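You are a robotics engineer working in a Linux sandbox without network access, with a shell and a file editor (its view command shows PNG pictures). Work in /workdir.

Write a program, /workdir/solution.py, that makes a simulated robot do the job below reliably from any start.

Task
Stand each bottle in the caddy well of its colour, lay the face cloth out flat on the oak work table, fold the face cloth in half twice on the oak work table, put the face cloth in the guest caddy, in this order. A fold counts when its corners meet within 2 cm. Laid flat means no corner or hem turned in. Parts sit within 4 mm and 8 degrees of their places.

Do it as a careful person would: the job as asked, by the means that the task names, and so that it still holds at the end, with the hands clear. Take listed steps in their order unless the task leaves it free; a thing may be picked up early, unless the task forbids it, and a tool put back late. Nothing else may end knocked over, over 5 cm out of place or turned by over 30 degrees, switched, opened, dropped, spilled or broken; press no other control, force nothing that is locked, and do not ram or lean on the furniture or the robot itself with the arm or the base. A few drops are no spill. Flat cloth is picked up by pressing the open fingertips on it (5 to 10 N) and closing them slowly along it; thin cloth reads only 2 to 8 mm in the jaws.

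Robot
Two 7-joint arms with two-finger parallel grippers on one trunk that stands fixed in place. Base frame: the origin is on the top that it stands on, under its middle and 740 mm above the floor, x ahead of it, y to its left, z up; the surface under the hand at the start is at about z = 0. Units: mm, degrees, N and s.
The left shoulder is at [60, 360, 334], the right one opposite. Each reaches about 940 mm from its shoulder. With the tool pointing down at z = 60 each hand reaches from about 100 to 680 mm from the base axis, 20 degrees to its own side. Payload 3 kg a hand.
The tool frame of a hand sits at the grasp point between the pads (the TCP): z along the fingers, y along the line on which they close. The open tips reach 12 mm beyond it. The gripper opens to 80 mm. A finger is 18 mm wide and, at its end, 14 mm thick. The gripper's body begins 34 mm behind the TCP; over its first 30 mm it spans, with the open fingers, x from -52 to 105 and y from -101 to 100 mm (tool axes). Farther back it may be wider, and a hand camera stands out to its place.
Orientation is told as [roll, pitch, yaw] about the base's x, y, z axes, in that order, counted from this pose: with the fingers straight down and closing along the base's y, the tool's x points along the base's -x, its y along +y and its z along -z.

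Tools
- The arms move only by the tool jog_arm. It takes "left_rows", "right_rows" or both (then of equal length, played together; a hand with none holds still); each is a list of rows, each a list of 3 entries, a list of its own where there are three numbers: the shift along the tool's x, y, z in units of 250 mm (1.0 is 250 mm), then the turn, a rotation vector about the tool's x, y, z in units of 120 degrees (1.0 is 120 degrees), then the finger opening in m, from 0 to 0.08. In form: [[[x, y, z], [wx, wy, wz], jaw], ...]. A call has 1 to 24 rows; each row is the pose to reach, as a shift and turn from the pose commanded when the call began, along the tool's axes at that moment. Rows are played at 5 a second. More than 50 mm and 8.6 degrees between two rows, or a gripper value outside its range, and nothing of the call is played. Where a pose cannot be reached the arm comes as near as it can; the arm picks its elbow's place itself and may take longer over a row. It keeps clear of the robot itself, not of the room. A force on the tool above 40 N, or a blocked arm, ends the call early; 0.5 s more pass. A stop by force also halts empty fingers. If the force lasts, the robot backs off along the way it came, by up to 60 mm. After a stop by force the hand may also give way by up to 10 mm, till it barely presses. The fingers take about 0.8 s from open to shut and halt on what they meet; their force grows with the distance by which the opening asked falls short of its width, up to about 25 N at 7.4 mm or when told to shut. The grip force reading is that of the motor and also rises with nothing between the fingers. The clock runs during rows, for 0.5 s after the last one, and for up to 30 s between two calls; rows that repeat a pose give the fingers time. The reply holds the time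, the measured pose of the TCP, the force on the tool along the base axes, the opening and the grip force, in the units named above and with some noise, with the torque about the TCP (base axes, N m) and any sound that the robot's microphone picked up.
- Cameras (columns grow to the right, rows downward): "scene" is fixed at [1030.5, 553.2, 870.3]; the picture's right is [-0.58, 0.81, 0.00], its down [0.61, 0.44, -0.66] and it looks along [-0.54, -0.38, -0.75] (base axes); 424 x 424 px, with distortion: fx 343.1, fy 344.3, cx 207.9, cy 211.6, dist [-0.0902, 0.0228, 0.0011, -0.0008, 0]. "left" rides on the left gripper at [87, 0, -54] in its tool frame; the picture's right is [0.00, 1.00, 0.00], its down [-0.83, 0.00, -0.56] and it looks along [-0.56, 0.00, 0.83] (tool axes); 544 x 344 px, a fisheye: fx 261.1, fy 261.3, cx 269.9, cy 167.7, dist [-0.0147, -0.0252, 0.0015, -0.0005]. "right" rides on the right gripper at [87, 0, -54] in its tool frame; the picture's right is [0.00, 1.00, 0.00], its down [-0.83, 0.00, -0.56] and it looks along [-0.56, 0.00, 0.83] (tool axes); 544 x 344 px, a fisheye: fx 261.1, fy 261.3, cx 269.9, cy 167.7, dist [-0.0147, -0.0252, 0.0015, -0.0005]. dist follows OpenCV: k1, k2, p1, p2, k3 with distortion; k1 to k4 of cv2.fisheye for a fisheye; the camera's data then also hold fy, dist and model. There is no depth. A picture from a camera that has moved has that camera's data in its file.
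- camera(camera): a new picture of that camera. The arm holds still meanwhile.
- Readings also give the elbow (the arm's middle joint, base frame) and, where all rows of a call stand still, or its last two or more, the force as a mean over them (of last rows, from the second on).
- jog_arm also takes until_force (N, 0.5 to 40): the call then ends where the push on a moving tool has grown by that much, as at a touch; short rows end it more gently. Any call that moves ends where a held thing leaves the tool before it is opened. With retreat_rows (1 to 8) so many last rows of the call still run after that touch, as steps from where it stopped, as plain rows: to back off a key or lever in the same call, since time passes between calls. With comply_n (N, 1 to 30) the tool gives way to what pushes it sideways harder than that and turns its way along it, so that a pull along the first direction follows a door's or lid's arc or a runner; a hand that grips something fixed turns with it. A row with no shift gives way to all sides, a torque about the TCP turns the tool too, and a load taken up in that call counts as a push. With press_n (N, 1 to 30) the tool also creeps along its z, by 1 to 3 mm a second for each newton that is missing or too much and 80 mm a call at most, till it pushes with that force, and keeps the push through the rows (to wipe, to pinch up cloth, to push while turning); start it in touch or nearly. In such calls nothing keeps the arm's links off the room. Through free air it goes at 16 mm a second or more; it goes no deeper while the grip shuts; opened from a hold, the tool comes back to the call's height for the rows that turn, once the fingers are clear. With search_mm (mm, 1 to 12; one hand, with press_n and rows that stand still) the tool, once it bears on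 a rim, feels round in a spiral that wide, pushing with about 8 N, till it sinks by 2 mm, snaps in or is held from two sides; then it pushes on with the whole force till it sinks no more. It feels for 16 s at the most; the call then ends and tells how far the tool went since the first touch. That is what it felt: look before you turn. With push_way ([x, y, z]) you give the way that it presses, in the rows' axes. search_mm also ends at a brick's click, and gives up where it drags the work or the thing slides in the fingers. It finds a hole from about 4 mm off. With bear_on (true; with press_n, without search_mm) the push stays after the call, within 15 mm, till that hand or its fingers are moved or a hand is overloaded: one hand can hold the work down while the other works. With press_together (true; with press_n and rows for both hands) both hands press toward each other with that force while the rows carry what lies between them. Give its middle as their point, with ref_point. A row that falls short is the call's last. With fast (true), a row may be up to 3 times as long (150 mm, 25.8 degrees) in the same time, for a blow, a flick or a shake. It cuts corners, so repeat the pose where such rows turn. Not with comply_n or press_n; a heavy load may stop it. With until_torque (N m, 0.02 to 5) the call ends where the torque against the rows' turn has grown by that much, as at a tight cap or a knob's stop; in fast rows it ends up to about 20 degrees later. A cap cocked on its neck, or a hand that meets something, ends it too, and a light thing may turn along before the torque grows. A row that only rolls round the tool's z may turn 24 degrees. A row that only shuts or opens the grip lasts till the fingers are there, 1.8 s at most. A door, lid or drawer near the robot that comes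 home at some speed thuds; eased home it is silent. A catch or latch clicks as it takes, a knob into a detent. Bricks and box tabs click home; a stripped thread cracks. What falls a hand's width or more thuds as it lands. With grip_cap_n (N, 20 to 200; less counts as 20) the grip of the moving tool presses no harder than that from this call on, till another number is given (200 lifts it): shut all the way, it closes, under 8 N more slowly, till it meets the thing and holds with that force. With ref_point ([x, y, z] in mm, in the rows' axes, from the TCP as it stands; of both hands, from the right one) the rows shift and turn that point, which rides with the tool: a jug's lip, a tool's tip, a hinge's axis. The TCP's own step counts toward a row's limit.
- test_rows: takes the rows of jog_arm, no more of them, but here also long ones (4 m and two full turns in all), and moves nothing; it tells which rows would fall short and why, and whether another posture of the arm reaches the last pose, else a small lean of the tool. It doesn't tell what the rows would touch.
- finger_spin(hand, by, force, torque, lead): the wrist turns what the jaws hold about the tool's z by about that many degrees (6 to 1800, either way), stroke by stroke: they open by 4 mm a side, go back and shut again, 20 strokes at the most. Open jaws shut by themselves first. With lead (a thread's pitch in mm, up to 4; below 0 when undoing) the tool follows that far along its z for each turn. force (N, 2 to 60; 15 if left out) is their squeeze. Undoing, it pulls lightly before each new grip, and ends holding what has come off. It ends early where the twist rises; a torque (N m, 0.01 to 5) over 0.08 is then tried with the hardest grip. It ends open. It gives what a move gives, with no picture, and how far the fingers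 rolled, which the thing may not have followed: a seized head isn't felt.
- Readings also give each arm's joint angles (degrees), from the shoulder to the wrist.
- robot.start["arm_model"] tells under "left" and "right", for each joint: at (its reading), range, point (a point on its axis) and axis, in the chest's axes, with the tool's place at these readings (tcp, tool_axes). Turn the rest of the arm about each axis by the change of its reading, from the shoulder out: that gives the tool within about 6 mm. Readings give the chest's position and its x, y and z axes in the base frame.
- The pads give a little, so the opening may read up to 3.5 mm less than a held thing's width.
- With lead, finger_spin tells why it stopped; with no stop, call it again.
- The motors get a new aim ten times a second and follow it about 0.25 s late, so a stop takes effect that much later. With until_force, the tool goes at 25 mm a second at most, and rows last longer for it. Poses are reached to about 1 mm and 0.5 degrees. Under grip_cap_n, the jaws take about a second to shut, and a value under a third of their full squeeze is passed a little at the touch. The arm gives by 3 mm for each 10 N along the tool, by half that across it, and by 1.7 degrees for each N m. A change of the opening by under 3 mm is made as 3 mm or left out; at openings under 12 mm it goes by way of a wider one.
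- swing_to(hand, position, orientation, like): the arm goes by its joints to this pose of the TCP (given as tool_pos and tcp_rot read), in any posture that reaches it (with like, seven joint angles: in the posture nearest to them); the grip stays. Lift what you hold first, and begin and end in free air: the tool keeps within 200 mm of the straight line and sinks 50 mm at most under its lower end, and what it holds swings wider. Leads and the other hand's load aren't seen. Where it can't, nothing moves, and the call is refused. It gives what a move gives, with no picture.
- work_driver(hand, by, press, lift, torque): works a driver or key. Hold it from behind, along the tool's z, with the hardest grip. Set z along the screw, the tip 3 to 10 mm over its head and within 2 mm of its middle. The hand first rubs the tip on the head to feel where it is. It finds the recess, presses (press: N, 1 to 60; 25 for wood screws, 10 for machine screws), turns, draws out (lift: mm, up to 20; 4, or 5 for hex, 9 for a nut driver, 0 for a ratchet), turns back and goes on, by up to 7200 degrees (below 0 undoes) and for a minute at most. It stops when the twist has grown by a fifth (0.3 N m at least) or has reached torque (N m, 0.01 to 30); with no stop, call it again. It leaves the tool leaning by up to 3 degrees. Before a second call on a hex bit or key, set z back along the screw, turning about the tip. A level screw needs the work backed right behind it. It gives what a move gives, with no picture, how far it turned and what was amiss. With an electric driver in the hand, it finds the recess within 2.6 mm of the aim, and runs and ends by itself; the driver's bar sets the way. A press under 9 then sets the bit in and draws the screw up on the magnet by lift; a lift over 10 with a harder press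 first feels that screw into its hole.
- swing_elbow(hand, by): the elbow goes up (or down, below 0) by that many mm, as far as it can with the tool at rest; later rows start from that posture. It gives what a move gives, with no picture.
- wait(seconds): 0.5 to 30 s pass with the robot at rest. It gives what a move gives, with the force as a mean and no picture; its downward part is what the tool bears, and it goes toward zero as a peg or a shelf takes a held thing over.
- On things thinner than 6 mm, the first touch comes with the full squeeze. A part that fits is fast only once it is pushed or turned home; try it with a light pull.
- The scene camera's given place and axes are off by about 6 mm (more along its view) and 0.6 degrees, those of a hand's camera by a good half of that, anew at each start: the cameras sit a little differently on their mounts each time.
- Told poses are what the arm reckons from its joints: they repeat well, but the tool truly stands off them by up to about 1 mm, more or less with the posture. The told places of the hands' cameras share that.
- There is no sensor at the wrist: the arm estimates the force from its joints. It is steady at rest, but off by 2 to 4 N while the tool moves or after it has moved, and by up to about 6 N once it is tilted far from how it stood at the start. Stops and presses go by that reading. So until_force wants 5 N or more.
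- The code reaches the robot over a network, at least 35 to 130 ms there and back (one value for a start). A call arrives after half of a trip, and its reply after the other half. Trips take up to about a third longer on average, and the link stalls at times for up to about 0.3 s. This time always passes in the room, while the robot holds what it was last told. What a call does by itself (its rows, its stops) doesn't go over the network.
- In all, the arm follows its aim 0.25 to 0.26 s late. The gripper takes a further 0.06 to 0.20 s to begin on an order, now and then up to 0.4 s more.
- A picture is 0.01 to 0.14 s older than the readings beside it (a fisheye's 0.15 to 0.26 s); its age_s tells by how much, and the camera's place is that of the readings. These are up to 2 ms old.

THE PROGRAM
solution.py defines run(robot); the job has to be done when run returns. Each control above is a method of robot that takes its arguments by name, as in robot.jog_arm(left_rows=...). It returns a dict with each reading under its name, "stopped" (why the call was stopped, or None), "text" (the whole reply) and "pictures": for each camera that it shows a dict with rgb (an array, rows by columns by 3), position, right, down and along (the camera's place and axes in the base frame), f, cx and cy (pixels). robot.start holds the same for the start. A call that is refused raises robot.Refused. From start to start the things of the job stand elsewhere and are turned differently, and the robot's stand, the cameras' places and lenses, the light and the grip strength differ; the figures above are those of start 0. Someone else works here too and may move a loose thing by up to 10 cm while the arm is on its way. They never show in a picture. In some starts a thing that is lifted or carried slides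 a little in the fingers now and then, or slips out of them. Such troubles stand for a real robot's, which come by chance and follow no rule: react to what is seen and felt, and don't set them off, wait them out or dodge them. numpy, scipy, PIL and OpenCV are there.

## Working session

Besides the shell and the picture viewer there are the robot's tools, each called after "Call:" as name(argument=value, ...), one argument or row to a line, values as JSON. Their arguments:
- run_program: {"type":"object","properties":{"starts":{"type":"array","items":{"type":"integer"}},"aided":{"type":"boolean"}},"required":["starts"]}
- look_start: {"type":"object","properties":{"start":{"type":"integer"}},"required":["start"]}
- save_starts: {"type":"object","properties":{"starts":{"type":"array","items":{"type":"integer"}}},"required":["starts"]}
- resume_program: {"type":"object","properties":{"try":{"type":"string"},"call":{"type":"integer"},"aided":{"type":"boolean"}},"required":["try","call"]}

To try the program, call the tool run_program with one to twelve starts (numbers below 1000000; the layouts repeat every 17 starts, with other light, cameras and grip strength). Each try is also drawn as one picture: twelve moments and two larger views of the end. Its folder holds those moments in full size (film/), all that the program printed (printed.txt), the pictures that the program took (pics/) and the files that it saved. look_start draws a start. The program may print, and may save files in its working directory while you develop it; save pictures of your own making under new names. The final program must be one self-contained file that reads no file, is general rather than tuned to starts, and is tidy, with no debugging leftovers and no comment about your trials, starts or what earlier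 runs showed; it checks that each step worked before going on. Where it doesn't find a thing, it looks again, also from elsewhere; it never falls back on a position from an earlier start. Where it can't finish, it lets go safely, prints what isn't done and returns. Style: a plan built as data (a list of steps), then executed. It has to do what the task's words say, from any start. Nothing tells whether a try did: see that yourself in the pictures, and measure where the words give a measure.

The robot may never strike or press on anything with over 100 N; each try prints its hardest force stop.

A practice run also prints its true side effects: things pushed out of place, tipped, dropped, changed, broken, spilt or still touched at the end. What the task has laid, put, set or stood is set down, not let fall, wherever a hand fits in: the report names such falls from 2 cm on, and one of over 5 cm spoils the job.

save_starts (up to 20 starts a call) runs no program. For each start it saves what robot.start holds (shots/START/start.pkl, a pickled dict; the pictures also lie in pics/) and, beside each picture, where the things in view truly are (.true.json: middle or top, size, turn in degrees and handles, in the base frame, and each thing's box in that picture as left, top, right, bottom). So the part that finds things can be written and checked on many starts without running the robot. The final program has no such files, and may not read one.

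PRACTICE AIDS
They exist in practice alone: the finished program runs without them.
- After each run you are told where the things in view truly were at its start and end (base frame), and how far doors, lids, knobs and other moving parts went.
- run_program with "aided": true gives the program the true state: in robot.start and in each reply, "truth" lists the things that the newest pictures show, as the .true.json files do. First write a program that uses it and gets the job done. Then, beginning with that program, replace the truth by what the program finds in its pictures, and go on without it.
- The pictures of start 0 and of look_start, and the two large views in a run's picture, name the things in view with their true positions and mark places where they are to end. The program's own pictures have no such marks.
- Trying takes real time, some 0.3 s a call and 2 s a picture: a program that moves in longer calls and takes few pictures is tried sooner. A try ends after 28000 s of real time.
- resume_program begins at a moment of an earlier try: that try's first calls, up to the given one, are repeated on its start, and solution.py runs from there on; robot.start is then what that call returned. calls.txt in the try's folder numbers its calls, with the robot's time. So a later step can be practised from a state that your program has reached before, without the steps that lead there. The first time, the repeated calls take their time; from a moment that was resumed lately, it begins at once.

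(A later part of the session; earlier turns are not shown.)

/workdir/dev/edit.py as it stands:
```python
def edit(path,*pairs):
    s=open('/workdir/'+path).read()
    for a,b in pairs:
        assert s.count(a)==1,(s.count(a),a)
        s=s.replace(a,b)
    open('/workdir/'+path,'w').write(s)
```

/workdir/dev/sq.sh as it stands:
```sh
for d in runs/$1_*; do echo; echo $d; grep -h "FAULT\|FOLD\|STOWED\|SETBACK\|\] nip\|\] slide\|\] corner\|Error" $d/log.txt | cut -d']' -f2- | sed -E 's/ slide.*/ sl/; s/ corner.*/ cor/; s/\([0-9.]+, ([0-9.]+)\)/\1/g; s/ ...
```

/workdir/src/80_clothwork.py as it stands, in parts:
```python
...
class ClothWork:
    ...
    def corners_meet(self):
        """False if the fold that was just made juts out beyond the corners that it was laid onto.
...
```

```bash
cd /workdir; dev/sq.sh 049
```

```text
runs/049_start310
 sl [4.2, 7.2] [3.3, 6.9] F1(-3. 5. 11.;-5. 11. 15.) True [6.9] F2=16 True 
 FAULT F1(-4. 7. 7.;-5. 10. -9.) False cor [6.3] [0.0, 7.5] !nothing [0.0, 8.4] !nothing [0.0, 3.3] !nothing [4.2, 8.4] [6.0, 3.3] [6.9, 6.6] F1( 15. -10. -15.; 6. -11. -18.) False [3.0, 7.5] [6.6, 6.6] F1( 13. -11. -16.; 1. -7. -20.) True [6.6] F2=23 True 
 FAULT F1(14. -9. 7.; 7. -9. -13.) False cor [7.8] cor [6.6] cor [6.9] sl [4.8, 6.6] [4.2, 6.6] sl [7.2, 2.7] [7.2, 4.2] F1( 8. -12. -19.; 2. -5. -19.) True [7.8] F2=20 True sl [11.1] S=17 True 
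runs/049_start311
 sl [4.1, 6.3] [7.0, 5.9] F1(-1. 4. 8.;-4. 13. 16.) True [8.5] F2=11 True 
 FAULT F1(-1. 3. 6.; -6. 4. -10.) False cor [7.4] [7.0, 8.1] cor [6.3] sl cor [3.0] sl cor [8.1] cor [2.6] sl sl sl sl cor [6.7] cor [6.7] cor [7.4] cor [5.5] sl cor [8.5] sl cor [3.0] [6.7, 2.6] sl sl sl sl [2.6, 3.3] [3.0, 5.9] F1( 1. 300. 0.; 7. 293. -2.) True [7.0] F2=22 False F1(-11. -16. -28.; -5. -11. -5.) False cor [7.4] [7.0, 2.6] cor [3.3] cor [4.4] [8.1, 5.2] !slipped [3.7, 6.7] !slipped [7.0, 5.9] F1( 16. 300. -1.; 0. 290. 5.) True [8.9] F2=17 True 
 FAULT F1( 13. 1. -26.;-7. -6. -2.) False cor [7.0] [3.7, 3.0] [6.3, 6.3] F1( 15. -291. 11.; 2. -300. 0.) False 
runs/049_start312
 sl [4.2, 2.8] [2.8, 3.1] F1(-2. 4. 8.;-2. 10. 5.) True [7.0] F2=10 True 
 FAULT F1(-3. 5. 7.;-6. 2. -7.) False cor [7.0] [0.0, 5.9] !nothing cor [6.3] sl sl [6.6, 7.0] [5.6, 7.0] F1( 5. -12. -19.; 1. -2. -15.) True [6.6] F2=18 True 
 FAULT F1( 9. -9. 16.; 4. -2. -5.) False cor [6.3] cor [0.0] !nothing cor [7.3] sl [0.0, 7.3] !nothing [8.0, 7.3] [7.0, 6.6] [4.5, 4.5] F1( 29. -24. -2.; 3. -6. -16.) False [5.9, 5.6] [6.3, 4.2] F1( 3. -10. -19.; 1. -5. -16.) True [8.0] F2=83 False F1( 23. -80. 35.; 4. -5. -6.) False cor [0.0] !nothing cor [9.1] cor [6.3] cor [2.4] [3.5, 7.3] !slipped sl cor [5.9] sl cor [7.0] cor [5.9] cor [6.3] sl cor [4.5] cor [5.6] sl cor [8.8] cor [3.8] cor [6.6] cor [4.2] cor [7.0] 
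runs/049_start313
 !slipped !slipped sl [5.8, 5.4] [3.2, 4.2] F1( 2. 7. 13.;-6. 14. 14.) True [8.6] F2=9 True 
 FAULT F1(0. 8. 6.;-5. 2. -8.) False cor [8.3] [0.0, 7.0] !nothing [8.6, 8.6] [5.4, 6.7] [7.0, 6.1] [6.1, 7.4] F1( 0. -11. -19.; -5. -7. -18.) True [8.6] F2=20 True 
 FAULT F1( 7. -7. 15.; 0. -6. -5.) False cor [7.0] sl cor [6.7] !slipped cor [8.3] !slipped cor [7.0] !slipped cor [5.4] cor [7.4] sl [2.9, 7.4] [3.5, 7.7] F1(-1. 14. 6.;3. 4. 5.) True [9.6] F2=23 False F1( 1. 3. -6.;3. 5. 4.) False cor [4.8] cor [7.0] [4.8, 3.8] sl [5.8, 8.0] [6.7, 6.4] [6.4, 5.8] sl cor [6.7] cor [5.8] cor [6.1] cor [2.9] !stopped cor [2.2] sl [3.5, 3.5] [4.8, 8.3] F1( 6. -2. -5.; -1. -11. -13.) True sl F2=303 False F1( 6. -1. -5.; 0. -10. -13.) True [10.6] F2=8 True sl [9.9] S=15 True 
runs/049_start314
 sl [6.5, 2.7] [6.8, 3.0] F1( 1. 0. 10.;1. 9. 6.) True [7.6] F2=5 True 
 FAULT F1(1. 0. 7.;-3. 3. -7.) False cor [6.5] [0.0, 0.0] !nothing [0.0, 8.0] !nothing [2.7, 5.7] [6.8, 7.6] F1( 13. -10. -15.; 0. -2. -20.) True [7.2] F2=21 True 
 FAULT F1(14. -6. 10.; 7. -3. -7.) False cor [6.5] sl [8.4, 6.1] [0.0, 6.5] !nothing [8.0, 7.2] sl [6.5, 7.6] cor [0.0] !nothing [6.8, 4.2] [7.2, 7.2] F1( 3. 2. 14.;-3. 11. 8.) True [8.4] F2=6 True sl [10.3] S=19 True 
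runs/049_start315
 sl [6.5, 7.6] [6.5, 5.8] F1( 1. 6. 12.;-4. 15. 16.) True [6.8] F2=9 True 
 FAULT F1(-1. 7. 7.; -5. 2. -12.) False cor [7.9] [6.1, 6.1] [2.9, 4.0] [2.9, 2.9] F1( 3. 12. 4.; 0. 5. 13.) True sl F2=306 False F1( 3. 11. 4.; 1. 6. 13.) True [8.6] F2=24 False F1( 5. 8. -4.;0. 6. 6.) False cor [7.9] sl [4.3, 6.8] cor [2.9] sl cor [2.9] sl [2.9, 0.0] !nothing [8.3, 5.4] [6.1, 8.6] F1( 7. -6. -11.; 2. -13. -6.) True sl F2=308 False F1( 8. -5. -11.; 3. -13. -6.) True [9.0] F2=11 True 
 FAULT F1(10. -5. -6.; 4. -4. 5.) False cor [6.5] cor [6.5] [0.0, 6.8] !nothing [6.1, 6.8] [5.0, 5.8] sl [5.8, 3.2] sl cor [3.6] cor [3.6] sl cor [0.0] !nothing cor [4.0] [6.8, 8.6] sl [5.8, 4.7] [3.2, 4.0] F1( -9. 295. -9.;-29. 294. -5.) False [6.5, 6.8] sl sl cor [6.8] cor [7.6] cor [2.5] 
runs/049_start316
 !slipped sl [6.6, 2.7] [3.0, 3.0] F1( 7. 8. 12.; 1. 16. 7.) True [7.8] F2=10 True 
 FAULT F1(7. 7. 6.; 1. -1. -8.) False cor [4.5] [3.0, 6.0] [4.2, 7.5] F1( 12. -11. -18.; 5. -7. -18.) True [7.8] F2=21 True 
 FAULT F1(18. -1. 14.;10. -6. -8.) False cor [8.4] cor [0.0] !nothing cor [7.5] sl [8.1, 8.1] [2.7, 6.9] [4.5, 6.9] F1( 36. -15. -4.; 11. -13. -22.) False [3.3, 3.9] [4.5, 7.2] F1( 5. -10. -21.; -1. -3. -19.) True [8.1] F2=16 True sl [11.1] S=12 True 
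runs/049_start317
 sl [6.2, 3.1] [4.0, 5.9] F1(-3. 7. 11.;-4. 15. 14.) True [8.6] F2=13 True 
 FAULT F1(-4. 7. 6.;-5. 4. -9.) False cor [6.2] [2.9, 3.7] [3.3, 5.7] F1( 8. -12. -18.; 0. -8. -8.) True [7.5] F2=18 True 
 FAULT F1(10. -5. 10.; 1. -8. -6.) False cor [7.0] sl [5.3, 7.3] [5.3, 6.4] [3.7, 4.8] F1( 5. -13. -20.; 3. -3. -4.) False [8.1, 4.2] [4.8, 6.2] F1( 11. -12. -17.; 6. -6. -14.) True [7.5] F2=24 True sl [12.5] S=13 True 
```

```bash
cd /workdir && wc -l src/*.py && cat src/80_clothwork.py
```

```text
  131 src/10_head.py
  123 src/20_view.py
  148 src/30_caddy.py
  185 src/40_bottle.py
  122 src/50_cloth.py
  134 src/60_rig.py
  259 src/70_job.py
  355 src/80_clothwork.py
   57 src/90_plan.py
 1514 total


# ---------------------------------------------------------------- the job: the cloth

@dataclass
class Nip:
    """A way to pinch up an edge of cloth."""
    opening: float
    outside: float          # how far beyond the edge the outer finger comes down
    tilt: float             # roll that puts the outer finger lower
    scoop: float            # 1: the inner finger keeps its place while the jaws close; 0: both move alike


TOP_LAYER = Nip(42, 14, 0, 0)
UPPER_HEM = Nip(56, 30, 0, 0)           # draws the upper of two hems out into the jaws
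ONE_LAYER = Nip(36, 4, 4, 1)
TWO_LAYERS = Nip(48, 4, 9, 1)
CORNER = Nip(48, 10, 0, 0)
WORK_X, WORK_BESIDE = 420.0, 360.0      # where the cloth is worked on: ahead of the robot and beside the caddy's middle
FAR_X = 640.0                           # where the hands lay down the hem by which they have drawn the cloth out
WAIT_BESIDE = 240.0                     # where the folded cloth lies beside the bay's middle before it goes in
HEM_INSET = 18.0                        # from a hem's end to where a hand takes it
# A stiff hem reaches on past the fingers, so a folding hand lets go so far short of the other edge and so far along it.
FIRST_FOLD_END = {"left": (25.0, 9.0), "right": (29.0, 11.0)}
SECOND_FOLD_END = (36.0, 3.0)
BARE_HEM, BARE_HEM_EXTRA = 3.6, 6.0     # jaws this narrow hold a hem without a pleat, which reaches that much farther


@dataclass
class Edge:
    """A place on an edge of the cloth, and how a hand comes to it."""
    point: np.ndarray
    inward: np.ndarray
    yaw: float
    pitch: float = 0.0

    def tool(self, nip, z):
        side = np.sign(heading(self.yaw + 90) @ self.inward)
        p = pose(self.point + (nip.opening / 2 - nip.outside) * self.inward, z, self.yaw, self.pitch, side * nip.tilt)
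        p[:2] -= 12 * axes(p)[:2, 2]
        return p


def hem_edges(run, insets=(HEM_INSET, HEM_INSET)):
    """The places for both hands near the ends of an anticlockwise stretch of the rim."""
    along = unit(run[-1] - run[0])
    ends = [run[np.argmin(np.abs((run - end) @ along - inset))] for end, inset in ((run[0], insets[0]), (run[-1], -insets[1]))]
    right, left = sorted(ends, key=lambda end: end[1])
    return {"left": Edge(left, across(along), bearing(right - left)), "right": Edge(right, across(along), bearing(left - right))}


def arc(start, end, height, count=14):
    """Poses along a bow from one pose to another."""
    t = np.linspace(0, 1, count + 1)[1:, None]
    change = np.concatenate([end[:5] - start[:5], [wrap(end[5] - start[5])]])
    return start + change * (0.5 * t + 0.25 * (1 - np.cos(np.pi * t))) + np.sin(np.pi * t) * [0, 0, height, 0, 0, 0]


class ClothWork:
    def __init__(self, rig, bottles):
        self.rig, self.bottles = rig, bottles
        self.outline = None
        self.expected = None                    # where its middle should be after the last move
        self.landing = None                     # of a fresh fold: which corners it ends on, the corners before it, its way
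        self.last_held = []                     # where the hands held it last
        self.hem_tries = 0                      # since the cloth last lay flat or was taken by a corner
        self.hem_nip = TOP_LAYER
        self.empty_nips = 0
        self.refolded = False

    @property
    def caddy(self):
        return self.bottles.caddy

    @property
    def work_y(self):
        return self.caddy.bay[1] + WORK_BESIDE

    # ------------------------------------------------------------ looking

    def survey(self, z=6.0):
        """Trace the cloth from above, moving the camera until all of it shows."""
        places = [] if self.expected is None else [self.expected]
        places += [(340, self.work_y - 60), (540, self.work_y), (400, 300), self.caddy.bay]
        for _ in range(6):
            if not places:
                break
            x, y = places.pop(0)
            lookout = pose((max(x + 20, 340), y), 320, 0, 17)
            while stretch("right", lookout) > STRETCH[1] - 20:
                lookout -= pose(10 * heading(azimuth("right", lookout)), 0, 0, 1.5)
            outline = trace_cloth(self.rig.look_from("right", lookout), z)
            if outline and outline.whole:
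                self.outline, self.expected = outline, outline.middle
                return outline
            if outline:
                places.insert(0, outline.middle + 40 * unit(outline.middle - (x, y)))
        raise Failure("the cloth was not found")

    def found(self):
        return self.outline is not None

    def lies_flat(self):
        """Whether it is spread out, and that where both hands can fold it."""
        if not self.survey().is_rectangle(CLOTH_SIDE, CLOTH_SIDE, 13, 19):
            return False
        edges, ends = self.first_fold_way()
        return self.can_nip(edges, ONE_LAYER) and all(self.within_reach(hand, 64, end) for hand, end in ends.items())

    def corners_meet(self):
        """False if the fold that was just made juts out beyond the corners that it was laid onto.

        Folding may also drag the whole cloth a little, so a doubtful fold is made anew only once.
        """
        if self.landing is None:
            return True
        (which, corners, way), self.landing = self.landing, None
        note("overhang", ((self.outline.quad()[0] - corners)[which] @ way).max())
        meet = ((self.outline.quad()[0] - corners)[which] @ way).max() < (19 if self.refolded else 13)
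        self.refolded |= not meet
        return meet

    def is_halved(self):
        ok = self.survey(10).is_rectangle(CLOTH_SIDE / 2, CLOTH_SIDE + 4, 14, 16) and self.corners_meet()
        gaps("FOLD1", ok)
        return ok

    def is_quartered(self):
        """Whether it lies folded twice on the table, clear of the caddy."""
        quartered = self.survey(15).is_rectangle(154, 154, 13, 20) and self.corners_meet()
        gaps("FOLD2", quartered)
        return quartered and self.caddy.local(self.outline.rim)[1].min() > CADDY_HALF_WIDTH

    def is_beside_caddy(self):
        """Whether it lies folded, square to the bay and in line with it."""
        self.bottles.follow_caddy()
        outline = self.survey(15)
        out, left = self.caddy.local(outline.middle)
        in_line = abs(out + BAY_BEHIND) < 30 and 20 < left < WAIT_BESIDE + 30 and abs(outline.direction() - self.caddy.yaw) < 12
        gaps("BESIDE", in_line)
        return in_line and outline.is_rectangle(152, 152, 20, 22)

    def is_in_caddy(self):
        self.bottles.follow_caddy()
        ok = self.survey(20).is_rectangle(149, 149, 29, 32) and self.caddy.in_bay(self.outline.rim).all()
        gaps("STOWED", ok, self.outline.middle - self.caddy.bay)
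        return ok

    # ------------------------------------------------------------ handling

    def within_reach(self, hand, opening, *poses):
        margins = ((self.bottles.obstacles(None), 9), (self.caddy.rims(), 2))
        return reaches(hand, *poses) and all(hand_room(p, opening, points) > room for p in poses for points, room in margins)

    def can_nip(self, edges, nip):
        return all(self.within_reach(hand, nip.opening, edge.tool(nip, 15), edge.tool(nip, 110)) for hand, edge in edges.items())

    def come_down(self, goals, opening, thickness):
        """Bring the open fingertips onto the cloth, having looked that it still lies where it lay."""
        rig = self.rig
        if len(goals) == 1:
            rig.make_way_for(*goals)
        rig.travel({hand: at_level(goal, 110) for hand, goal in goals.items()}, 110, jaw=opening)
        watcher = "right" if "right" in goals else "left"
        if not self.outline.still_there(rig.look(watcher), goals[watcher][:2]):
            raise Setback("the cloth has been moved")
        rig.move({hand: at_level(goal, thickness + 22) for hand, goal in goals.items()})
        for hand, goal in goals.items():
            rig.touch(hand, at_level(goal, 8), 5, 4)

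    def pinch(self, edges, nip, thickness):
        rig = self.rig
        self.come_down({hand: edge.tool(nip, 0) for hand, edge in edges.items()}, nip.opening, thickness)
        openings = [nip.opening] * 4 + list(np.arange(nip.opening - 4, 13, -4)) + [0] * 3
        follow = [nip.scoop * (nip.opening - max(opening, 10)) / 2 for opening in openings]
        tracks = {hand: [(shifted(rig.pose(hand), by * edge.inward), opening) for by, opening in zip(follow, openings)]
                  for hand, edge in edges.items()}
        if not rig.play(tracks, press_n=7):
            rig.grip(edges, 0)
        note("nip", [(round(float(rig.pose(h)[2]), 1), rig.width(h)) for h in edges])
        if min(rig.width(hand) for hand in edges) < 2:
            self.empty_nips += 1
            raise Setback("the fingers closed on nothing")
        self.empty_nips = 0

    def release(self, outward, opening):
        """Open so that the inner finger stays where it is, and lift the hand."""
        rig = self.rig
        openings = list(np.arange(20, opening + 1, 11)) + [opening] * 2
        rig.play({hand: [(shifted(rig.pose(hand), (jaw - rig.width(hand)) / 2 * way), jaw) for jaw in openings]
                  for hand, way in outward.items()})
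        rig.move({hand: raised(rig.pose(hand), 70) for hand in outward}, step=25)

    def slide(self, point, way, goal, new_way):
        """Press on the cloth at a point and slide it to a goal, turning the direction `way` on it to `new_way`.

        False if neither hand can.
        """
        rig = self.rig
        options = [(hand, pose(point, 20, way + turn, pitch), pose(goal, 20, way + turn + wrap(new_way - way), pitch))
                   for pitch in (0, 20) for turn in (0, 180, 90, -90) for hand in HANDS]
        options.sort(key=lambda option: max(115, *(abs(wrist_turn(option[0], p)) for p in option[1:])) + option[1][4])
        for hand, start, end in options:
            if self.within_reach(hand, 80, *np.linspace(start, end, 30)):
                break
        else:
            return False
        note("slide", hand, start, end)
        start[:2] -= 12 * axes(start)[:2, 2]
        end[:2] -= 12 * axes(end)[:2, 2]
        self.come_down({hand: start}, 80, 30)
        self.expected = self.expected + goal - point
        rig.move({hand: at_level(end, rig.pose(hand)[2])}, step=15, press_n=4, rest=1)
        rig.move({hand: at_level(end, 110)})
        return True

    def slide_square(self, goal, yaw):
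        if not self.slide(self.outline.quad()[0].mean(0), self.outline.direction(), goal, yaw):
            raise Setback("the cloth cannot be slid")

    def lay_out(self, grips, far, way, hanging):
        """Lift the cloth until it hangs free, and lay it down by drawing it along a way until its held end is at `far`.

        `grips` gives each hand's place beside that end, and its yaw.
        """
        rig = self.rig
        path = [(-0.86, 1.13), (-0.96, 1.06), (-0.93, 0.95), (-0.71, 0.7), (-0.43, 0.41), (-0.14, 0.13), (0.0, 0.0)]
        poses = {hand: [pose(far + aside * across(way) + along * hanging * way, 24 + up * hanging, yaw) for along, up in path]
                 for hand, (aside, yaw) in grips.items()}
        self.expected = far - 0.46 * hanging * way
        self.last_held = [far + aside * across(way) + 15 * way for aside, _ in grips.values()]
        rig.move({hand: at_level(rig.pose(hand), 120) for hand in grips}, step=25)
        rig.move({hand: poses[hand][0] for hand in grips}, step=30, rest=3)
        rig.move({hand: poses[hand][1:] for hand in grips}, step=25, rest=2)
        self.release({hand: way for hand in grips}, 64)

    # ------------------------------------------------------------ spreading

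    def was_held_at(self, point):
        return any(length(point - held) < 60 for held in self.last_held)

    def doubts_about(self, hem):
        """How unlike a whole hem an edge looks; having just been held counts against it too."""
        ends = hem[[0, -1]]
        odd_ends = sum(not self.outline.is_square_at(end) for end in ends)
        return odd_ends + 2 * (not 264 < length(ends[1] - ends[0]) < 318) + 2 * all(map(self.was_held_at, ends))

    def draw_out_by_hem(self, hem):
        """Hang the cloth up by a hem and draw it out. False if the hands cannot take that hem where it lies."""
        nip = (self.hem_nip, TWO_LAYERS)[self.empty_nips % 2]
        insets = [HEM_INSET if self.outline.is_square_at(end) else 2 * HEM_INSET for end in hem[[0, -1]]]
        edges, span = hem_edges(hem, insets), length(hem[-1] - hem[0])
        note("hem", hem[0], hem[-1], self.doubts_about(hem), self.can_nip(edges, nip))
        if edges["left"].point[1] - edges["right"].point[1] < max(130, 0.55 * span) or not self.can_nip(edges, nip):
            return False
        self.pinch(edges, nip, 25)
        self.hem_nip = UPPER_HEM
        aside = ((CLOTH_SIDE if abs(span - CLOTH_SIDE) < 36 else span) - sum(insets)) / 2 + 1
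        self.lay_out({"left": (aside, -90), "right": (-aside, 90)}, np.array([FAR_X, self.work_y]), heading(0), 280)
        return True

    def slide_hem_to_hands(self, hem):
        """Slide the cloth so that a hem lies across the work place. False if that cannot be done."""
        inward = across(unit(hem[-1] - hem[0]))
        depth = ((self.outline.rim - hem[0]) @ inward).max()
        inset, x = (50.0, WORK_X) if depth < 0.65 * CLOTH_SIDE else (depth / 2, FAR_X + 10 - CLOTH_SIDE / 2)
        point, new_way = (hem[0] + hem[-1]) / 2 + inset * inward, 180.0 if inward[0] < -0.3 else 0.0
        return self.slide(point, bearing(inward), np.array([x, self.work_y]), new_way)

    def draw_out_by_corner(self):
        """Hang the cloth up at or near the corner that juts out most, and draw it out along its diagonal."""
        outline, options = self.outline, []
        nip = (CORNER, TWO_LAYERS)[self.empty_nips % 2]
        for k, inset, hand, turn, pitch in itertools.product(outline.corners(), (0, 35, 70), HANDS, (90, -90), (0, 20)):
            inward = outline.inward(12)[k]
            edge = Edge(outline.rim[k] + inset * inward, inward, bearing(inward) + turn, pitch)
            merit = length(edge.point - outline.middle) - inset - pitch / 4 - 0.02 * abs(wrist_turn(hand, edge.tool(nip, 0)))
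            options += [(merit - 60 * self.was_held_at(edge.point), hand, edge, turn, way) for way in (45, -45)]
        for _, hand, edge, turn, way in sorted(options, key=lambda option: -option[0]):
            far, yaw = np.array([510.0, self.work_y]) + 185 * heading(way), way + 180 + turn
            if reaches(hand, pose(far, 24, yaw), pose(far - 380 * heading(way), 440, yaw)) and self.can_nip({hand: edge}, nip):
                note("corner", hand, edge.point, edge.yaw, way, "cloth")
                self.last_held = [edge.point]
                self.pinch({hand: edge}, nip, 25)
                return self.lay_out({hand: (0.0, yaw)}, far, heading(way), 395)
        raise Setback("no corner of the cloth is within reach")

    def spread(self):
        """Draw the cloth out by the likeliest hem, the nearest among equals, or by a corner where hems don't help.

        A doubtful hem will do once the cloth lies mostly open.
        """
        self.hem_tries += 1
        bearable = 3 if self.outline.area > 0.68 * CLOTH_SIDE ** 2 else 1
        hems = [hem for hem in self.outline.hems() if self.doubts_about(hem) <= bearable]
        hems.sort(key=lambda hem: (self.doubts_about(hem), hem[:, 0].mean()))
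        if self.hem_tries > 6 or not any(self.draw_out_by_hem(hem) or self.slide_hem_to_hands(hem) for hem in hems):
            self.hem_tries = 0
            self.draw_out_by_corner()

    # ------------------------------------------------------------ folding and stowing

    def first_fold_way(self):
        """Where both hands take the far hem, and their poses where they let it go over the near hem."""
        near_right, far_right, far_left, near_left = self.outline.quad()[0]
        ends = {hand: pose(edge.point + FIRST_FOLD_END[hand] @ np.array([edge.inward, across(edge.inward)]), 28, edge.yaw)
                for hand, edge in hem_edges(self.outline.run(near_left, near_right)).items()}
        return hem_edges(self.outline.run(far_right, far_left)), ends

    def fold_once(self):
        """Fold the far hem onto the near one."""
        rig = self.rig
        edges, ends = self.first_fold_way()
        way = heading(ends["right"][5] + 90)
        self.pinch(edges, ONE_LAYER, 8)
        self.landing, self.hem_tries = ([0, 3], self.outline.quad()[0], way), 0
        ends = {hand: shifted(end, -BARE_HEM_EXTRA * (rig.width(hand) < BARE_HEM) * way) for hand, end in ends.items()}
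        self.expected = self.expected + CLOTH_SIDE / 4 * way
        rig.move({hand: arc(rig.pose(hand), ends[hand], 80) for hand in HANDS}, rest=2)
        self.release({hand: way for hand in HANDS}, 64)

    def fold_again(self):
        """Fold the right end onto the left one, or first slide the cloth to where the hand has room for that."""
        rig = self.rig
        near_right, far_right, far_left, near_left = corners = self.outline.quad()[0]
        start, end = (near + 0.44 * (far - near) for near, far in ((near_right, far_right), (near_left, far_left)))
        way = unit(end - start)
        edges = {"right": Edge(start, way, bearing(way) - 90)}
        goal = pose(end - SECOND_FOLD_END @ np.array([way, across(way)]), 38, bearing(way) - 90)
        if not (self.can_nip(edges, TWO_LAYERS) and self.within_reach("right", 75, goal)):
            return self.slide_square(np.array([WORK_X, self.work_y + 10]), 0.0)
        self.pinch(edges, TWO_LAYERS, 14)
        self.expected, self.landing = self.expected + CLOTH_SIDE / 4 * way, ([3], corners, way)
        rig.move({"right": arc(rig.pose("right"), goal, 80)}, rest=2)
        self.release({"right": way}, 75)

    def slide_to_caddy(self):
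        self.bottles.follow_caddy()
        self.slide_square(self.caddy.point(-BAY_BEHIND, WAIT_BESIDE), self.caddy.yaw)

    def stow(self):
        """Draw the folded cloth low over the wall by its spine.

        Drawing rolls the upper half toward the spine, so the hand goes a little too far and ends with a push back.
        """
        rig, left = self.rig, heading(self.caddy.yaw + 90)
        corners = self.outline.quad()[0]
        self.pinch({"right": Edge(corners[:2].mean(0), left, self.caddy.yaw, 20)}, TWO_LAYERS, 30)
        here = rig.pose("right")
        there = shifted(here, self.caddy.bay - corners.mean(0))
        path = [(here, -10, 78), (there, 50, 78), (there, 0, 59), (there, -20, 32)]
        self.expected = self.caddy.bay
        rig.move({"right": [at_level(shifted(p, aside * left), z) for p, aside, z in path]}, step=15, rest=2)
        rig.move({"right": at_level(shifted(there, 2 * left), 32)}, step=6, rest=2)
        self.release({"right": 0.3 * left}, 53)
```

```bash
cd /workdir && cat src/90_plan.py && cat dev/final.py && cat dev/mk.sh
```

```text
# ---------------------------------------------------------------- the plan

@dataclass
class Step:
    name: str
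    action: Callable
    holds: Callable         # looks whether the step's result holds
    tries: int


def make_plan(rig):
    bottles = BottleWork(rig)
    cloth = ClothWork(rig, bottles)
    count = len(HUES)
    return [
        Step("find the caddy", bottles.find_the_caddy, bottles.found_caddy, 3),
        *(Step(f"stand bottle {n} of {count} in its well", bottles.stand_a_bottle, partial(bottles.have_stood, n), 24)
          for n in range(1, count + 1)),
        Step("look over the wells", bottles.look_over_wells, partial(bottles.have_stood, count), 4),
        Step("find the cloth", cloth.survey, cloth.found, 4),
        Step("lay the cloth out flat", cloth.spread, cloth.lies_flat, 36),
        Step("fold the cloth in half", cloth.fold_once, cloth.is_halved, 8),
        Step("fold it in half again", cloth.fold_again, cloth.is_quartered, 8),
        Step("slide it beside the caddy", cloth.slide_to_caddy, cloth.is_beside_caddy, 5),
        Step("put it in the caddy", cloth.stow, cloth.is_in_caddy, 4),
        Step("take the hands clear", rig.park, rig.parked, 3),
    ]


def run(robot):
    """Work through the plan. Where a step's result doesn't hold, go on from the last result that still does."""
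    rig = Rig(robot)
    plan, done = make_plan(rig), 0
    try:
        while done < len(plan):
            step = plan[done]
            if not step.tries:
                raise Failure(f"no success with: {step.name}")
            step.tries -= 1
            try:
                step.action()
            except Setback as setback:
                print(f"{step.name}: {setback}")
                note("SETBACK", step.name, setback)
                rig.let_go()
            if step.holds():
                done += 1
                continue
            note("AGAIN", step.name)
            while done and not plan[done - 1].holds():
                done -= 1
        print("The job is done.")
    except (Failure, Setback, robot.Refused, ValueError, cv2.error) as trouble:
        rig.let_go()
        print(f"Stopped: {trouble}. Not done: " + "; ".join(step.name for step in plan[done:]) + ".")
"""Build the final program: the sources without the logging lines."""
import glob, re, ast, sys
text = ''.join(open(f).read() for f in sorted(glob.glob('/workdir/src/*.py')))
text = re.sub(r'(?m)^\s*?(note|gaps|peek)\(.*\n', '', text) if False else ''.join(l for l in text.splitlines(True) if not re.match(r'\s*(note|gaps|peek)\(', l))
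text = re.sub(r'ok = (self\.survey\(\d+\)\.is_rectangle\(.*\))\n\s+return ok\n', r'return \1\n', text)
text = re.sub(r'ok = (self\.survey\(\d+\)\.is_rectangle\(.*\))\n\s+return ok and', r'return \1 and', text)
ast.parse(text)
open(sys.argv[1] if len(sys.argv) > 1 else '/workdir/solution.py', 'w').write(text)
#!/bin/bash
cd /workdir; { cat src/*.py dev/hook.py; for n in "$@"; do cat dev/$n.py; done; } > solution.py; python3 -m py_compile solution.py
```

```bash
cd /workdir && cat dev/hook.py dev/fg.py && ls runs | sed 's/_.*//' | uniq -c | tail -20 && cat src/50_cloth.py
```

```text
import pickle as _pk, time as _tm
np.set_printoptions(precision=2, suppress=True, linewidth=200)
_T0 = _tm.time()
_NAMES = dict(orange='after sun', blue='bath foam', green='hand wash', pink='bath salts', purple='shampoo')
_LOG = open('log.txt', 'w')
_RIG = [None]; _N = [0]; _C = [0]
def truth(name):
    out = {}
    for t in _RIG[0].state.get('truth') or []:
        if t['name'] == name: out.update(t)
    return out
def note(*a):
    r = _RIG[0]
    extra = ''
    for x in a:
        if isinstance(x, str) and x in _NAMES:
            t = truth(_NAMES[x] + ' bottle')
            if t: extra = f"TRUE {t['centre'][:2]} {t['foot_top_z'][0]} tilt {t['tilt']}"
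        if isinstance(x, str) and x == 'cloth':
            t = truth('face cloth')
            if t: extra = f"TRUE {[[int(v) for v in c] for c in t['own_corners']]} top {t['top_z']} open {t['lies_open']}"
    print(f"[{r.state['t']:.0f}s w{_tm.time() - _T0:.0f} c{_C[0]} p{_N[0]}]", *[round(float(x), 2) if isinstance(x, (float, np.floating)) else x for x in a], extra, file=_LOG, flush=True)
_init, _call = Rig.__init__, Rig.call
def _init2(self, robot):
    _RIG[0] = self; _init(self, robot)
def _call2(self, control, **k):
    rep = _call(self, control, **k); _C[0] += 1
    if control == 'camera':
        _N[0] += 1
        cam = k['camera']; pic = dict(rep['pictures'][cam])
        if cam != 'scene': pic.update(opening=self.width(cam), mount=self.mount[cam], gains=self.gains[cam], pose=self.pose(cam), hand=cam)
        _pk.dump((pic, rep.get('truth')), open(f'p{_N[0]:03d}.pkl', 'wb'))
        cv2.imwrite(f'my_p{_N[0]:03d}.png', pic['rgb'][:, :, ::-1])
    odd = [l for l in rep['text'].split('\n') if not l.startswith(('left_', 'right_', 't:', 'chest', 'left j', 'right j')) and 'changed by as much as was asked' not in l and 'stops so far' not in l and l.strip()]
    if odd and control != 'camera': note('!', control, [o[:230] for o in odd])
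    return rep
Rig.__init__, Rig.call = _init2, _call2

import os
START = int(os.getcwd().split('start')[-1].split('_')[0]) if 'start' in os.getcwd() else 0
def gaps(tag, *a):
    t = truth('face cloth')
    if not t: return note(tag, *a)
    c = np.array(t['own_corners'], float); bay = truth('guest caddy').get('top', [0, 0, 0])
    g = [c[1] - c[0], c[2] - c[3]] if tag == 'FOLD1' else list(c[1:] - c[0]) + [round(max(length(p[:2] - q[:2]) for p in c for q in c))]
    note(tag, *g, '|', *a, *(['mid', np.array(t['centre'][:2]) - bay[:2], 'bay', bay[:2], 'top', t['top_z']] if tag == 'STOWED' else []))
_run = run
def run(robot):
    try: _run(robot)
    except Exception as e:
        import traceback; traceback.print_exc(file=_LOG); _LOG.flush(); print('CRASH', repr(e)[:100])
import sys,glob,re,numpy as np
np.set_printoptions(precision=1,suppress=True,linewidth=200)
nums=lambda s:[float(x) for x in re.findall(r'-?\d+\.?\d*',s)]
rows=[]
for pre in sys.argv[1:]:
  for d in sorted(glob.glob(f'/workdir/runs/{pre}_*')):
    try: L=open(d+'/log.txt').read().splitlines()
    except: continue
    q=None;half=None;w=None
    for l in L:
        s=l.split('] ',1)[-1]
        if s.startswith('quad') and 'TRUE' in s:
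            v=nums(s); q=dict(c=np.array(v[:8]).reshape(4,2),s=np.array(v[8:12]),mis=v[12],t=np.array(v[13:25]).reshape(4,3),top=v[25])
        if s.startswith('nip'): w=nums(s)[1]
        if s.startswith('FOLD1') and 'True' in s: half=q
        if s.startswith('FOLD2') and half is not None and q['s'].max()<190:
            t=q['t']; gap=max(np.linalg.norm(a[:2]-b[:2]) for a in t for b in t)
            way=half['c'][3]-half['c'][0]; way/=np.linalg.norm(way)
            left=np.argsort(-(half['t'][:,:2]@way))[:2]; right=[i for i in range(4) if i not in left]
            drag=((t[left]-half['t'][left])[:,:2]@way).mean(); over=(t[right,:2]@way).mean()-(t[left,:2]@way).mean()
            rows.append((d[14:],gap,over,drag,(q['c'][3]-half['c'][3])@way,2*q['s'][3]-half['s'][3],q['s'][3],q['s'][2]-half['s'][2],w,q['top']))
            half=None
rows.sort(key=lambda r:r[1])
print('run gap over drag | overhang 2Lq-Lh Lq dDepth width top')
for r in rows: print(r[0],'%5.1f %5.1f %5.1f | %5.1f %5.1f %5.1f %5.1f %4.1f %3.0f'%r[1:])
A=np.array([r[1:] for r in rows]); print(np.corrcoef(A.T)[:2]*10); print(A.mean(0),A.std(0))
      6 030
      6 031
     12 032
      6 033
     12 034
      9 035
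      9 036
     12 037
     12 038
     12 039
     12 040
     12 041
     12 042
      1 043
      1 044
      1 045
      1 046
      1 047
      8 048
      8 049


# ---------------------------------------------------------------- the cloth

@dataclass
class Outline:
    rim: np.ndarray         # points round the cloth, anticlockwise and 2 mm apart
    whole: bool             # all of it was in view

    @property
    def middle(self):
        moments = cv2.moments(self.rim.astype(np.float32))
        return np.array([moments["m10"], moments["m01"]]) / moments["m00"]

    @property
    def area(self):
        return cv2.contourArea(self.rim.astype(np.float32))

    def inward(self, span=4):
        along = np.roll(self.rim, -span, 0) - np.roll(self.rim, span, 0)
        return along[:, ::-1] * [-1, 1] / (np.linalg.norm(along, axis=1, keepdims=True) + 1e-9)

    def nearest(self, place):
        return np.linalg.norm(self.rim - place, axis=1).argmin()

    def jut(self):
        """How far each point of the rim juts out beyond its neighbours."""
        chord = (np.roll(self.rim, -10, 0) + np.roll(self.rim, 10, 0)) / 2
        return ((chord - self.rim) * self.inward(10)).sum(1)

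    def corners(self):
        """Indices of the points where the rim turns a corner."""
        jut = self.jut()
        return np.flatnonzero((jut > 6) & (jut >= np.max([np.roll(jut, k) for k in range(-8, 9)], axis=0)))

    def is_square_at(self, corner):
        return 8.2 < self.jut()[self.nearest(corner)] < 15

    def run(self, start, end):
        """The rim anticlockwise from one place to another."""
        a, b = self.nearest(start), self.nearest(end)
        return np.vstack([start, np.roll(self.rim, -a, 0)[1:(b - a) % len(self.rim)], end])

    def hems(self):
        """Long stretches of the rim that run nearly straight from corner to corner."""
        found = []
        for start, end in itertools.permutations(self.rim[self.corners()], 2):
            run = self.run(start, end)
            if 190 < length(end - start) < 350 and np.abs((run - start) @ across(unit(end - start))).max() < 20:
                found.append(run)
        return found

    def _meeting(self, corner, ways, near, far):
        """Where the lines meet that fit the rim on both sides of a rough corner."""
        normals, offsets = [], []
        for way in ways:
            along, aside = (self.rim - corner) @ way, (self.rim - corner) @ across(way)
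            on = (along > near) & (along < far) & (np.abs(aside) < np.minimum(along, 35))
            slope, offset = np.polyfit(along[on], aside[on], 1) if on.sum() > 8 else (0.0, 0.0)
            normals.append(across(way) - np.clip(slope, -0.4, 0.4) * way)
            offsets.append(offset)
        return corner + np.linalg.solve(normals, offsets)

    def quad(self):
        """Its corners if it is four-sided (near right, far right, far left, near left), and how far it is from that."""
        centre, _, angle = cv2.minAreaRect(self.rim.astype(np.float32))
        ways = [heading(wrap(angle, 90.0) + turn) for turn in (0, 90, 180, 270)]
        half = [((self.rim - centre) @ way).max() for way in ways]
        corners = np.array([self._meeting(centre - half[k] * ways[k] - half[k - 3] * ways[k - 3], (ways[k], ways[k - 3]), 20, 70)
                            for k in range(4)])
        off_sides = max(abs(cv2.pointPolygonTest(corners.astype(np.float32), tuple(point), True)) for point in self.rim)
        off_corners = np.linalg.norm(corners[:, None] - self.rim, axis=2).min(1).max()
        return corners, max(off_sides, off_corners)

    def direction(self):
        """The bearing from its near side to its far side."""
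        near_right, far_right, far_left, near_left = self.quad()[0]
        return bearing(far_right + far_left - near_right - near_left)

    def is_rectangle(self, depth, width, slack, rough):
        """Whether its sides have these lengths, and the rim keeps within `rough` of them."""
        corners, misfit = self.quad()
        sides = np.linalg.norm(np.roll(corners, -1, 0) - corners, axis=1)
        note("quad", corners.round(1).tolist(), sides, misfit, "cloth")
        return misfit < rough and bool((np.abs(sides - [depth, width] * 2) < slack).all())

    def still_there(self, view, point):
        """Whether a picture shows the rim near a point where this outline has it."""
        distance = np.linalg.norm(self.rim - point, axis=1)
        near = distance < distance.min() + 100
        inner, outer = (at_height(self.rim + d * self.inward(), 8.0)[near] for d in (14, -14))
        seen = (view.at(view.clear, inner) > 0.9) & (view.at(view.clear, outer) > 0.9)
        cloth = view.evidence("cloth")
        agreed = (view.at(cloth, inner) > 0.3) & (view.at(cloth, outer) < 0.5)
        note("there", seen.sum(), agreed[seen].sum())
        return agreed[seen].sum() >= 0.5 * seen.sum()


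def evenly(loop, step=2.0):
    """A closed line, smoothed a little and with its points evenly spaced."""
    loop = np.mean([np.roll(loop, k, 0) for k in (-1, 0, 1)], axis=0)
    loop = np.vstack([loop, loop[:1]])
    way = np.concatenate([[0], np.cumsum(np.linalg.norm(np.diff(loop, axis=0), axis=1))])
    return np.stack([np.interp(np.arange(0, way[-1], step), way, column) for column in loop.T], -1)


def trace_cloth(view, z):
    """The outline of the cloth, taken to lie at height z, or None."""
    grid = Grid(TABLE_AREA, 2.0)
    mask = (cv2.blur(view.at(view.evidence("cloth"), at_height(grid.xy, z)), (3, 3)) > 0.5).astype(np.uint8)
    mask = cv2.morphologyEx(cv2.morphologyEx(mask, cv2.MORPH_OPEN, np.ones((3, 3))), cv2.MORPH_CLOSE, np.ones((7, 7)))
    contour = max(cv2.findContours(mask, cv2.RETR_EXTERNAL, cv2.CHAIN_APPROX_NONE)[0], key=cv2.contourArea, default=None)
    if contour is None or cv2.contourArea(contour) * grid.cell ** 2 < 4000:
        return None
    rim = grid.place(contour[:, 0])
    rough = Outline(evenly(rim if cv2.contourArea(rim.astype(np.float32), True) > 0 else rim[::-1]), False)
    steps = np.arange(-7.0, 5.1, 0.5)
    lines = at_height(rough.rim[:, None] + rough.inward()[:, None] * steps[:, None], z)
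    teal = view.at(view.rgb @ np.float32([-1.0, 0.5, 0.5]), lines)
    index, _ = steepest(np.gradient(cv2.blur(teal, (5, 3)), axis=1))
    rim = rough.rim + rough.inward() * (steps[0] + 0.5 * index)[:, None]
    return Outline(evenly(rim), bool((view.at(view.clear, lines[:, 0]) > 0.5).all()))
```

```bash
cd /workdir && python3 dev/fg.py 037 038 039 040 041 048 049 | tail -75
```

```text
049_start316   9.9   0.1   1.5 |  -3.4  -9.4 151.0   5.7  7.8  41
048_start305  10.0   4.2   2.0 |   1.9  -3.2 154.0   7.5  8.4  42
041_start357  10.0   4.7   0.4 |  -0.5   2.2 155.7   2.2  8.5  40
049_start312  10.0   2.9   0.5 |  -1.9  -1.0 152.5   2.7  7.0  39
039_start333  10.3  -3.6   0.0 |  -2.4   1.9 152.3   1.1  8.8  36
040_start337  10.8  -4.4   1.0 |  -3.1  -4.2 154.8  -2.3  9.2  40
041_start360  11.0   1.4   0.5 |   3.4  14.4 160.3   4.5  8.2  39
041_start355  11.0   2.6  -0.5 |   3.7  13.9 161.2   3.8  7.5  41
038_start317  11.2   6.3   1.0 |   1.6   4.7 157.1   5.2  8.1  39
040_start342  11.2  -3.4  -1.4 |  -3.1  -7.5 148.0   5.0 10.6  42
049_start311  11.2   2.1   0.4 |  -0.0   1.1 153.3   8.0  8.5  41
049_start315  11.2  -1.4   0.1 |  -3.4  -0.3 153.1  -2.8  9.0  41
041_start358  11.3   3.9   2.0 |   4.3  11.5 156.7   3.1  7.6  40
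039_start328  11.4   4.9  -0.9 |   4.3   6.2 156.7   3.0  8.9  39
041_start353  11.7   3.3  -1.6 |  -5.1  -5.8 153.8   4.9  7.0  41
040_start343  11.7   4.5  -2.0 |  -2.4   1.6 157.0   7.9  7.8  41
041_start359  11.7   2.5  -0.6 |  -2.5  -6.6 151.8   7.8  7.7  43
037_start303  12.0   6.5   1.0 |   6.9  10.8 158.2   3.2  7.0  38
041_start352  12.0   6.2   2.5 |   6.2  11.7 160.4   5.8  7.6  40
048_start307  12.0   5.0  -1.0 |  -1.1   3.3 157.3   3.8  8.8  41
037_start311  12.2   6.1   3.0 |   8.5   9.2 157.5   3.6  8.1  37
038_start323  12.2   7.2   0.4 |   4.0   4.5 155.6   4.6  8.4  40
039_start329  12.2   5.2  -0.5 |   5.3  13.9 160.9   7.8  7.5  38
040_start348  12.2   5.0  -2.9 |   1.3   8.6 159.3   4.7  8.2  40
048_start304  12.2   5.0  -1.0 |   0.1   6.2 159.0   2.7  8.6  43
037_start306  12.4   8.1   1.0 |   3.7   3.0 154.8   5.6  8.8  38
039_start326  12.4   3.9  -0.9 |   7.6  11.8 157.7   2.3  9.5  37
039_start329  12.7   4.4   0.0 |   9.0  15.0 159.4   5.8  9.6  38
037_start304  12.8   6.4   5.5 |   7.8   1.0 155.0   5.2  6.3  45
040_start336  12.8   6.3  -1.0 |   0.3   1.1 154.1   8.9  7.2  33
039_start332  13.0   5.8   0.1 |  -1.5   1.9 158.4   4.5  8.6  38
048_start306  13.0  -0.7   0.0 |  -5.4 -10.1 150.8   6.2  8.4  40
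049_start317  13.0   6.5  -2.0 |   0.3   6.3 158.2   2.1  8.6  42
041_start346  13.0   6.1  -1.5 |   3.0  10.1 159.3   2.2  7.4  41
038_start316  13.5   6.8  -0.1 |  -0.3  -0.0 155.3   2.2  7.2  38
039_start334  13.6   8.4  -1.6 |   2.9   5.7 158.3   5.5  7.5  39
038_start321  14.0   6.5   1.0 |   4.2   7.1 158.3   2.4  6.5  38
039_start335  14.1   8.2  -0.0 |   0.4   3.2 157.5   4.6  8.4  39
037_start310  14.3   7.7   1.5 |   4.7   6.3 157.7   3.9  7.2  40
039_start330  14.3   8.0  -2.0 |  -3.0  -5.5 155.2  -1.1  6.6  39
041_start354  14.3   4.3   1.4 |  -0.7   0.1 152.6   6.4  7.2  41
048_start302  15.0   1.0   0.5 |   2.1  17.2 162.4   3.5  8.2  43
037_start307  15.0   8.2   0.5 |   6.3  16.7 162.8   3.1  6.8  41
037_start309  15.5  10.8  -1.0 |   5.0   6.9 158.3   6.9  7.1  35
049_start310  16.2   6.4  -2.0 |   3.0  17.9 162.9   0.4  6.9  40
049_start316  16.4  12.4  -0.7 |  11.5   8.2 158.2   8.9  8.1  43
037_start301  17.0   8.7  -0.0 |   9.2  16.3 162.8   5.2  7.7  40
049_start311  17.3   2.5  -0.5 |   8.2  14.5 156.9   1.5  8.9  46
040_start349  17.5  11.1  -0.5 |   8.4   1.5 154.4   1.9  8.6  38
037_start305  17.7  10.9   0.0 |  10.7  13.5 160.6   4.0  6.2  38
049_start312  18.0  12.3  -0.9 |  11.4   3.7 155.9   5.7  6.6  46
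049_start317  18.1  11.6  -0.0 |   8.7   3.3 157.5   1.5  7.5  43
037_start300  18.2  10.0  -1.5 |   6.3  15.3 162.2   0.6  7.2  37
048_start307  19.0  12.4  -0.5 |   8.3   6.1 159.7   3.0  7.6  44
037_start308  19.7  10.4   1.0 |   8.3  15.7 158.0  12.2  7.4  36
048_start301  20.0  10.9   0.1 |   8.8   7.0 160.5   8.2  8.9  45
040_start339  20.1  13.6  -0.5 |  13.4   8.5 158.8   1.6  8.0  43
049_start313  20.1  13.3  -1.3 |   9.7   7.7 158.7   3.1  8.6  42
038_start313  20.2  13.8   1.1 |   8.8   0.7 156.5  -1.1 11.2  44
049_start310  20.2  12.1  -1.1 |  10.5  12.1 161.5   9.7  7.8  46
049_start314  21.1  15.1  -1.3 |  11.3   4.9 157.5   9.4  7.2  45
049_start316  21.1  14.2  -1.3 |  10.4   8.8 159.1   9.1  7.8  46
038_start322  21.9  16.7  -1.3 |  13.8   8.4 161.4   8.2  7.0  45
038_start320  22.1  11.0   0.5 |  13.3  24.2 164.1   4.0  8.9  37
049_start311  22.4  13.7   1.0 |  13.2   9.4 159.2   3.8  7.0  38
049_start313  22.8  18.1  -1.5 |  14.1   9.1 158.2   3.9  9.6  43
049_start310  23.1  13.9   0.1 |   8.7  11.7 163.8  15.9  6.6  55
040_start345  23.4  16.4   1.0 |  11.8   4.8 159.4   5.3  8.3  48
049_start315  23.8  15.3  -1.0 |  15.8  15.9 161.2   1.4  8.6  46
049_start317  24.2  17.5  -2.5 |  13.3  12.6 163.2   8.9  7.5  45
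039_start335  41.4  34.2   0.1 |  30.4  28.9 170.4  -0.0  7.7  38
049_start312  83.2 -14.1  -0.9 |  20.6  15.7 163.3   3.6  8.0  44
[[10.   2.3 -2.2  7.1  4.8  5.6 -0.1 -0.4  2.6]
 [ 2.3 10.  -2.2  6.9  4.7  5.9  1.  -1.5  1.9]]
[ 15.1   6.5   0.1   4.4   5.3 157.    4.6   8.   40.9] [9.2 6.4 1.5 6.5 8.  4.1 3.1 1.  3.2]
```

```bash
cd /workdir && python3 - <<'E'
import sys; sys.path.insert(0,'dev')
from edit import edit
edit('src/80_clothwork.py',
('''    def corners_meet(self):
        """False if the fold that was just made juts out beyond the corners that it was laid onto.
''','''    def corners_meet(self, overhang):
        """False if the fold that was just made juts out by more than `overhang` beyond the corners it was laid onto.
'''),
('< (19 if self.refolded else 13)','< (19 if self.refolded else overhang)'),
('14, 16) and self.corners_meet()','14, 16) and self.corners_meet(13)'),
('13, 20) and self.corners_meet()','13, 20) and self.corners_meet(16)'))
E
python3 dev/final.py && python3 -m py_compile solution.py && awk 'length>130' solution.py | head; wc -l solution.py; grep -n "note(\|gaps(\|truth" solution.py
```

```text
1488 solution.py
```

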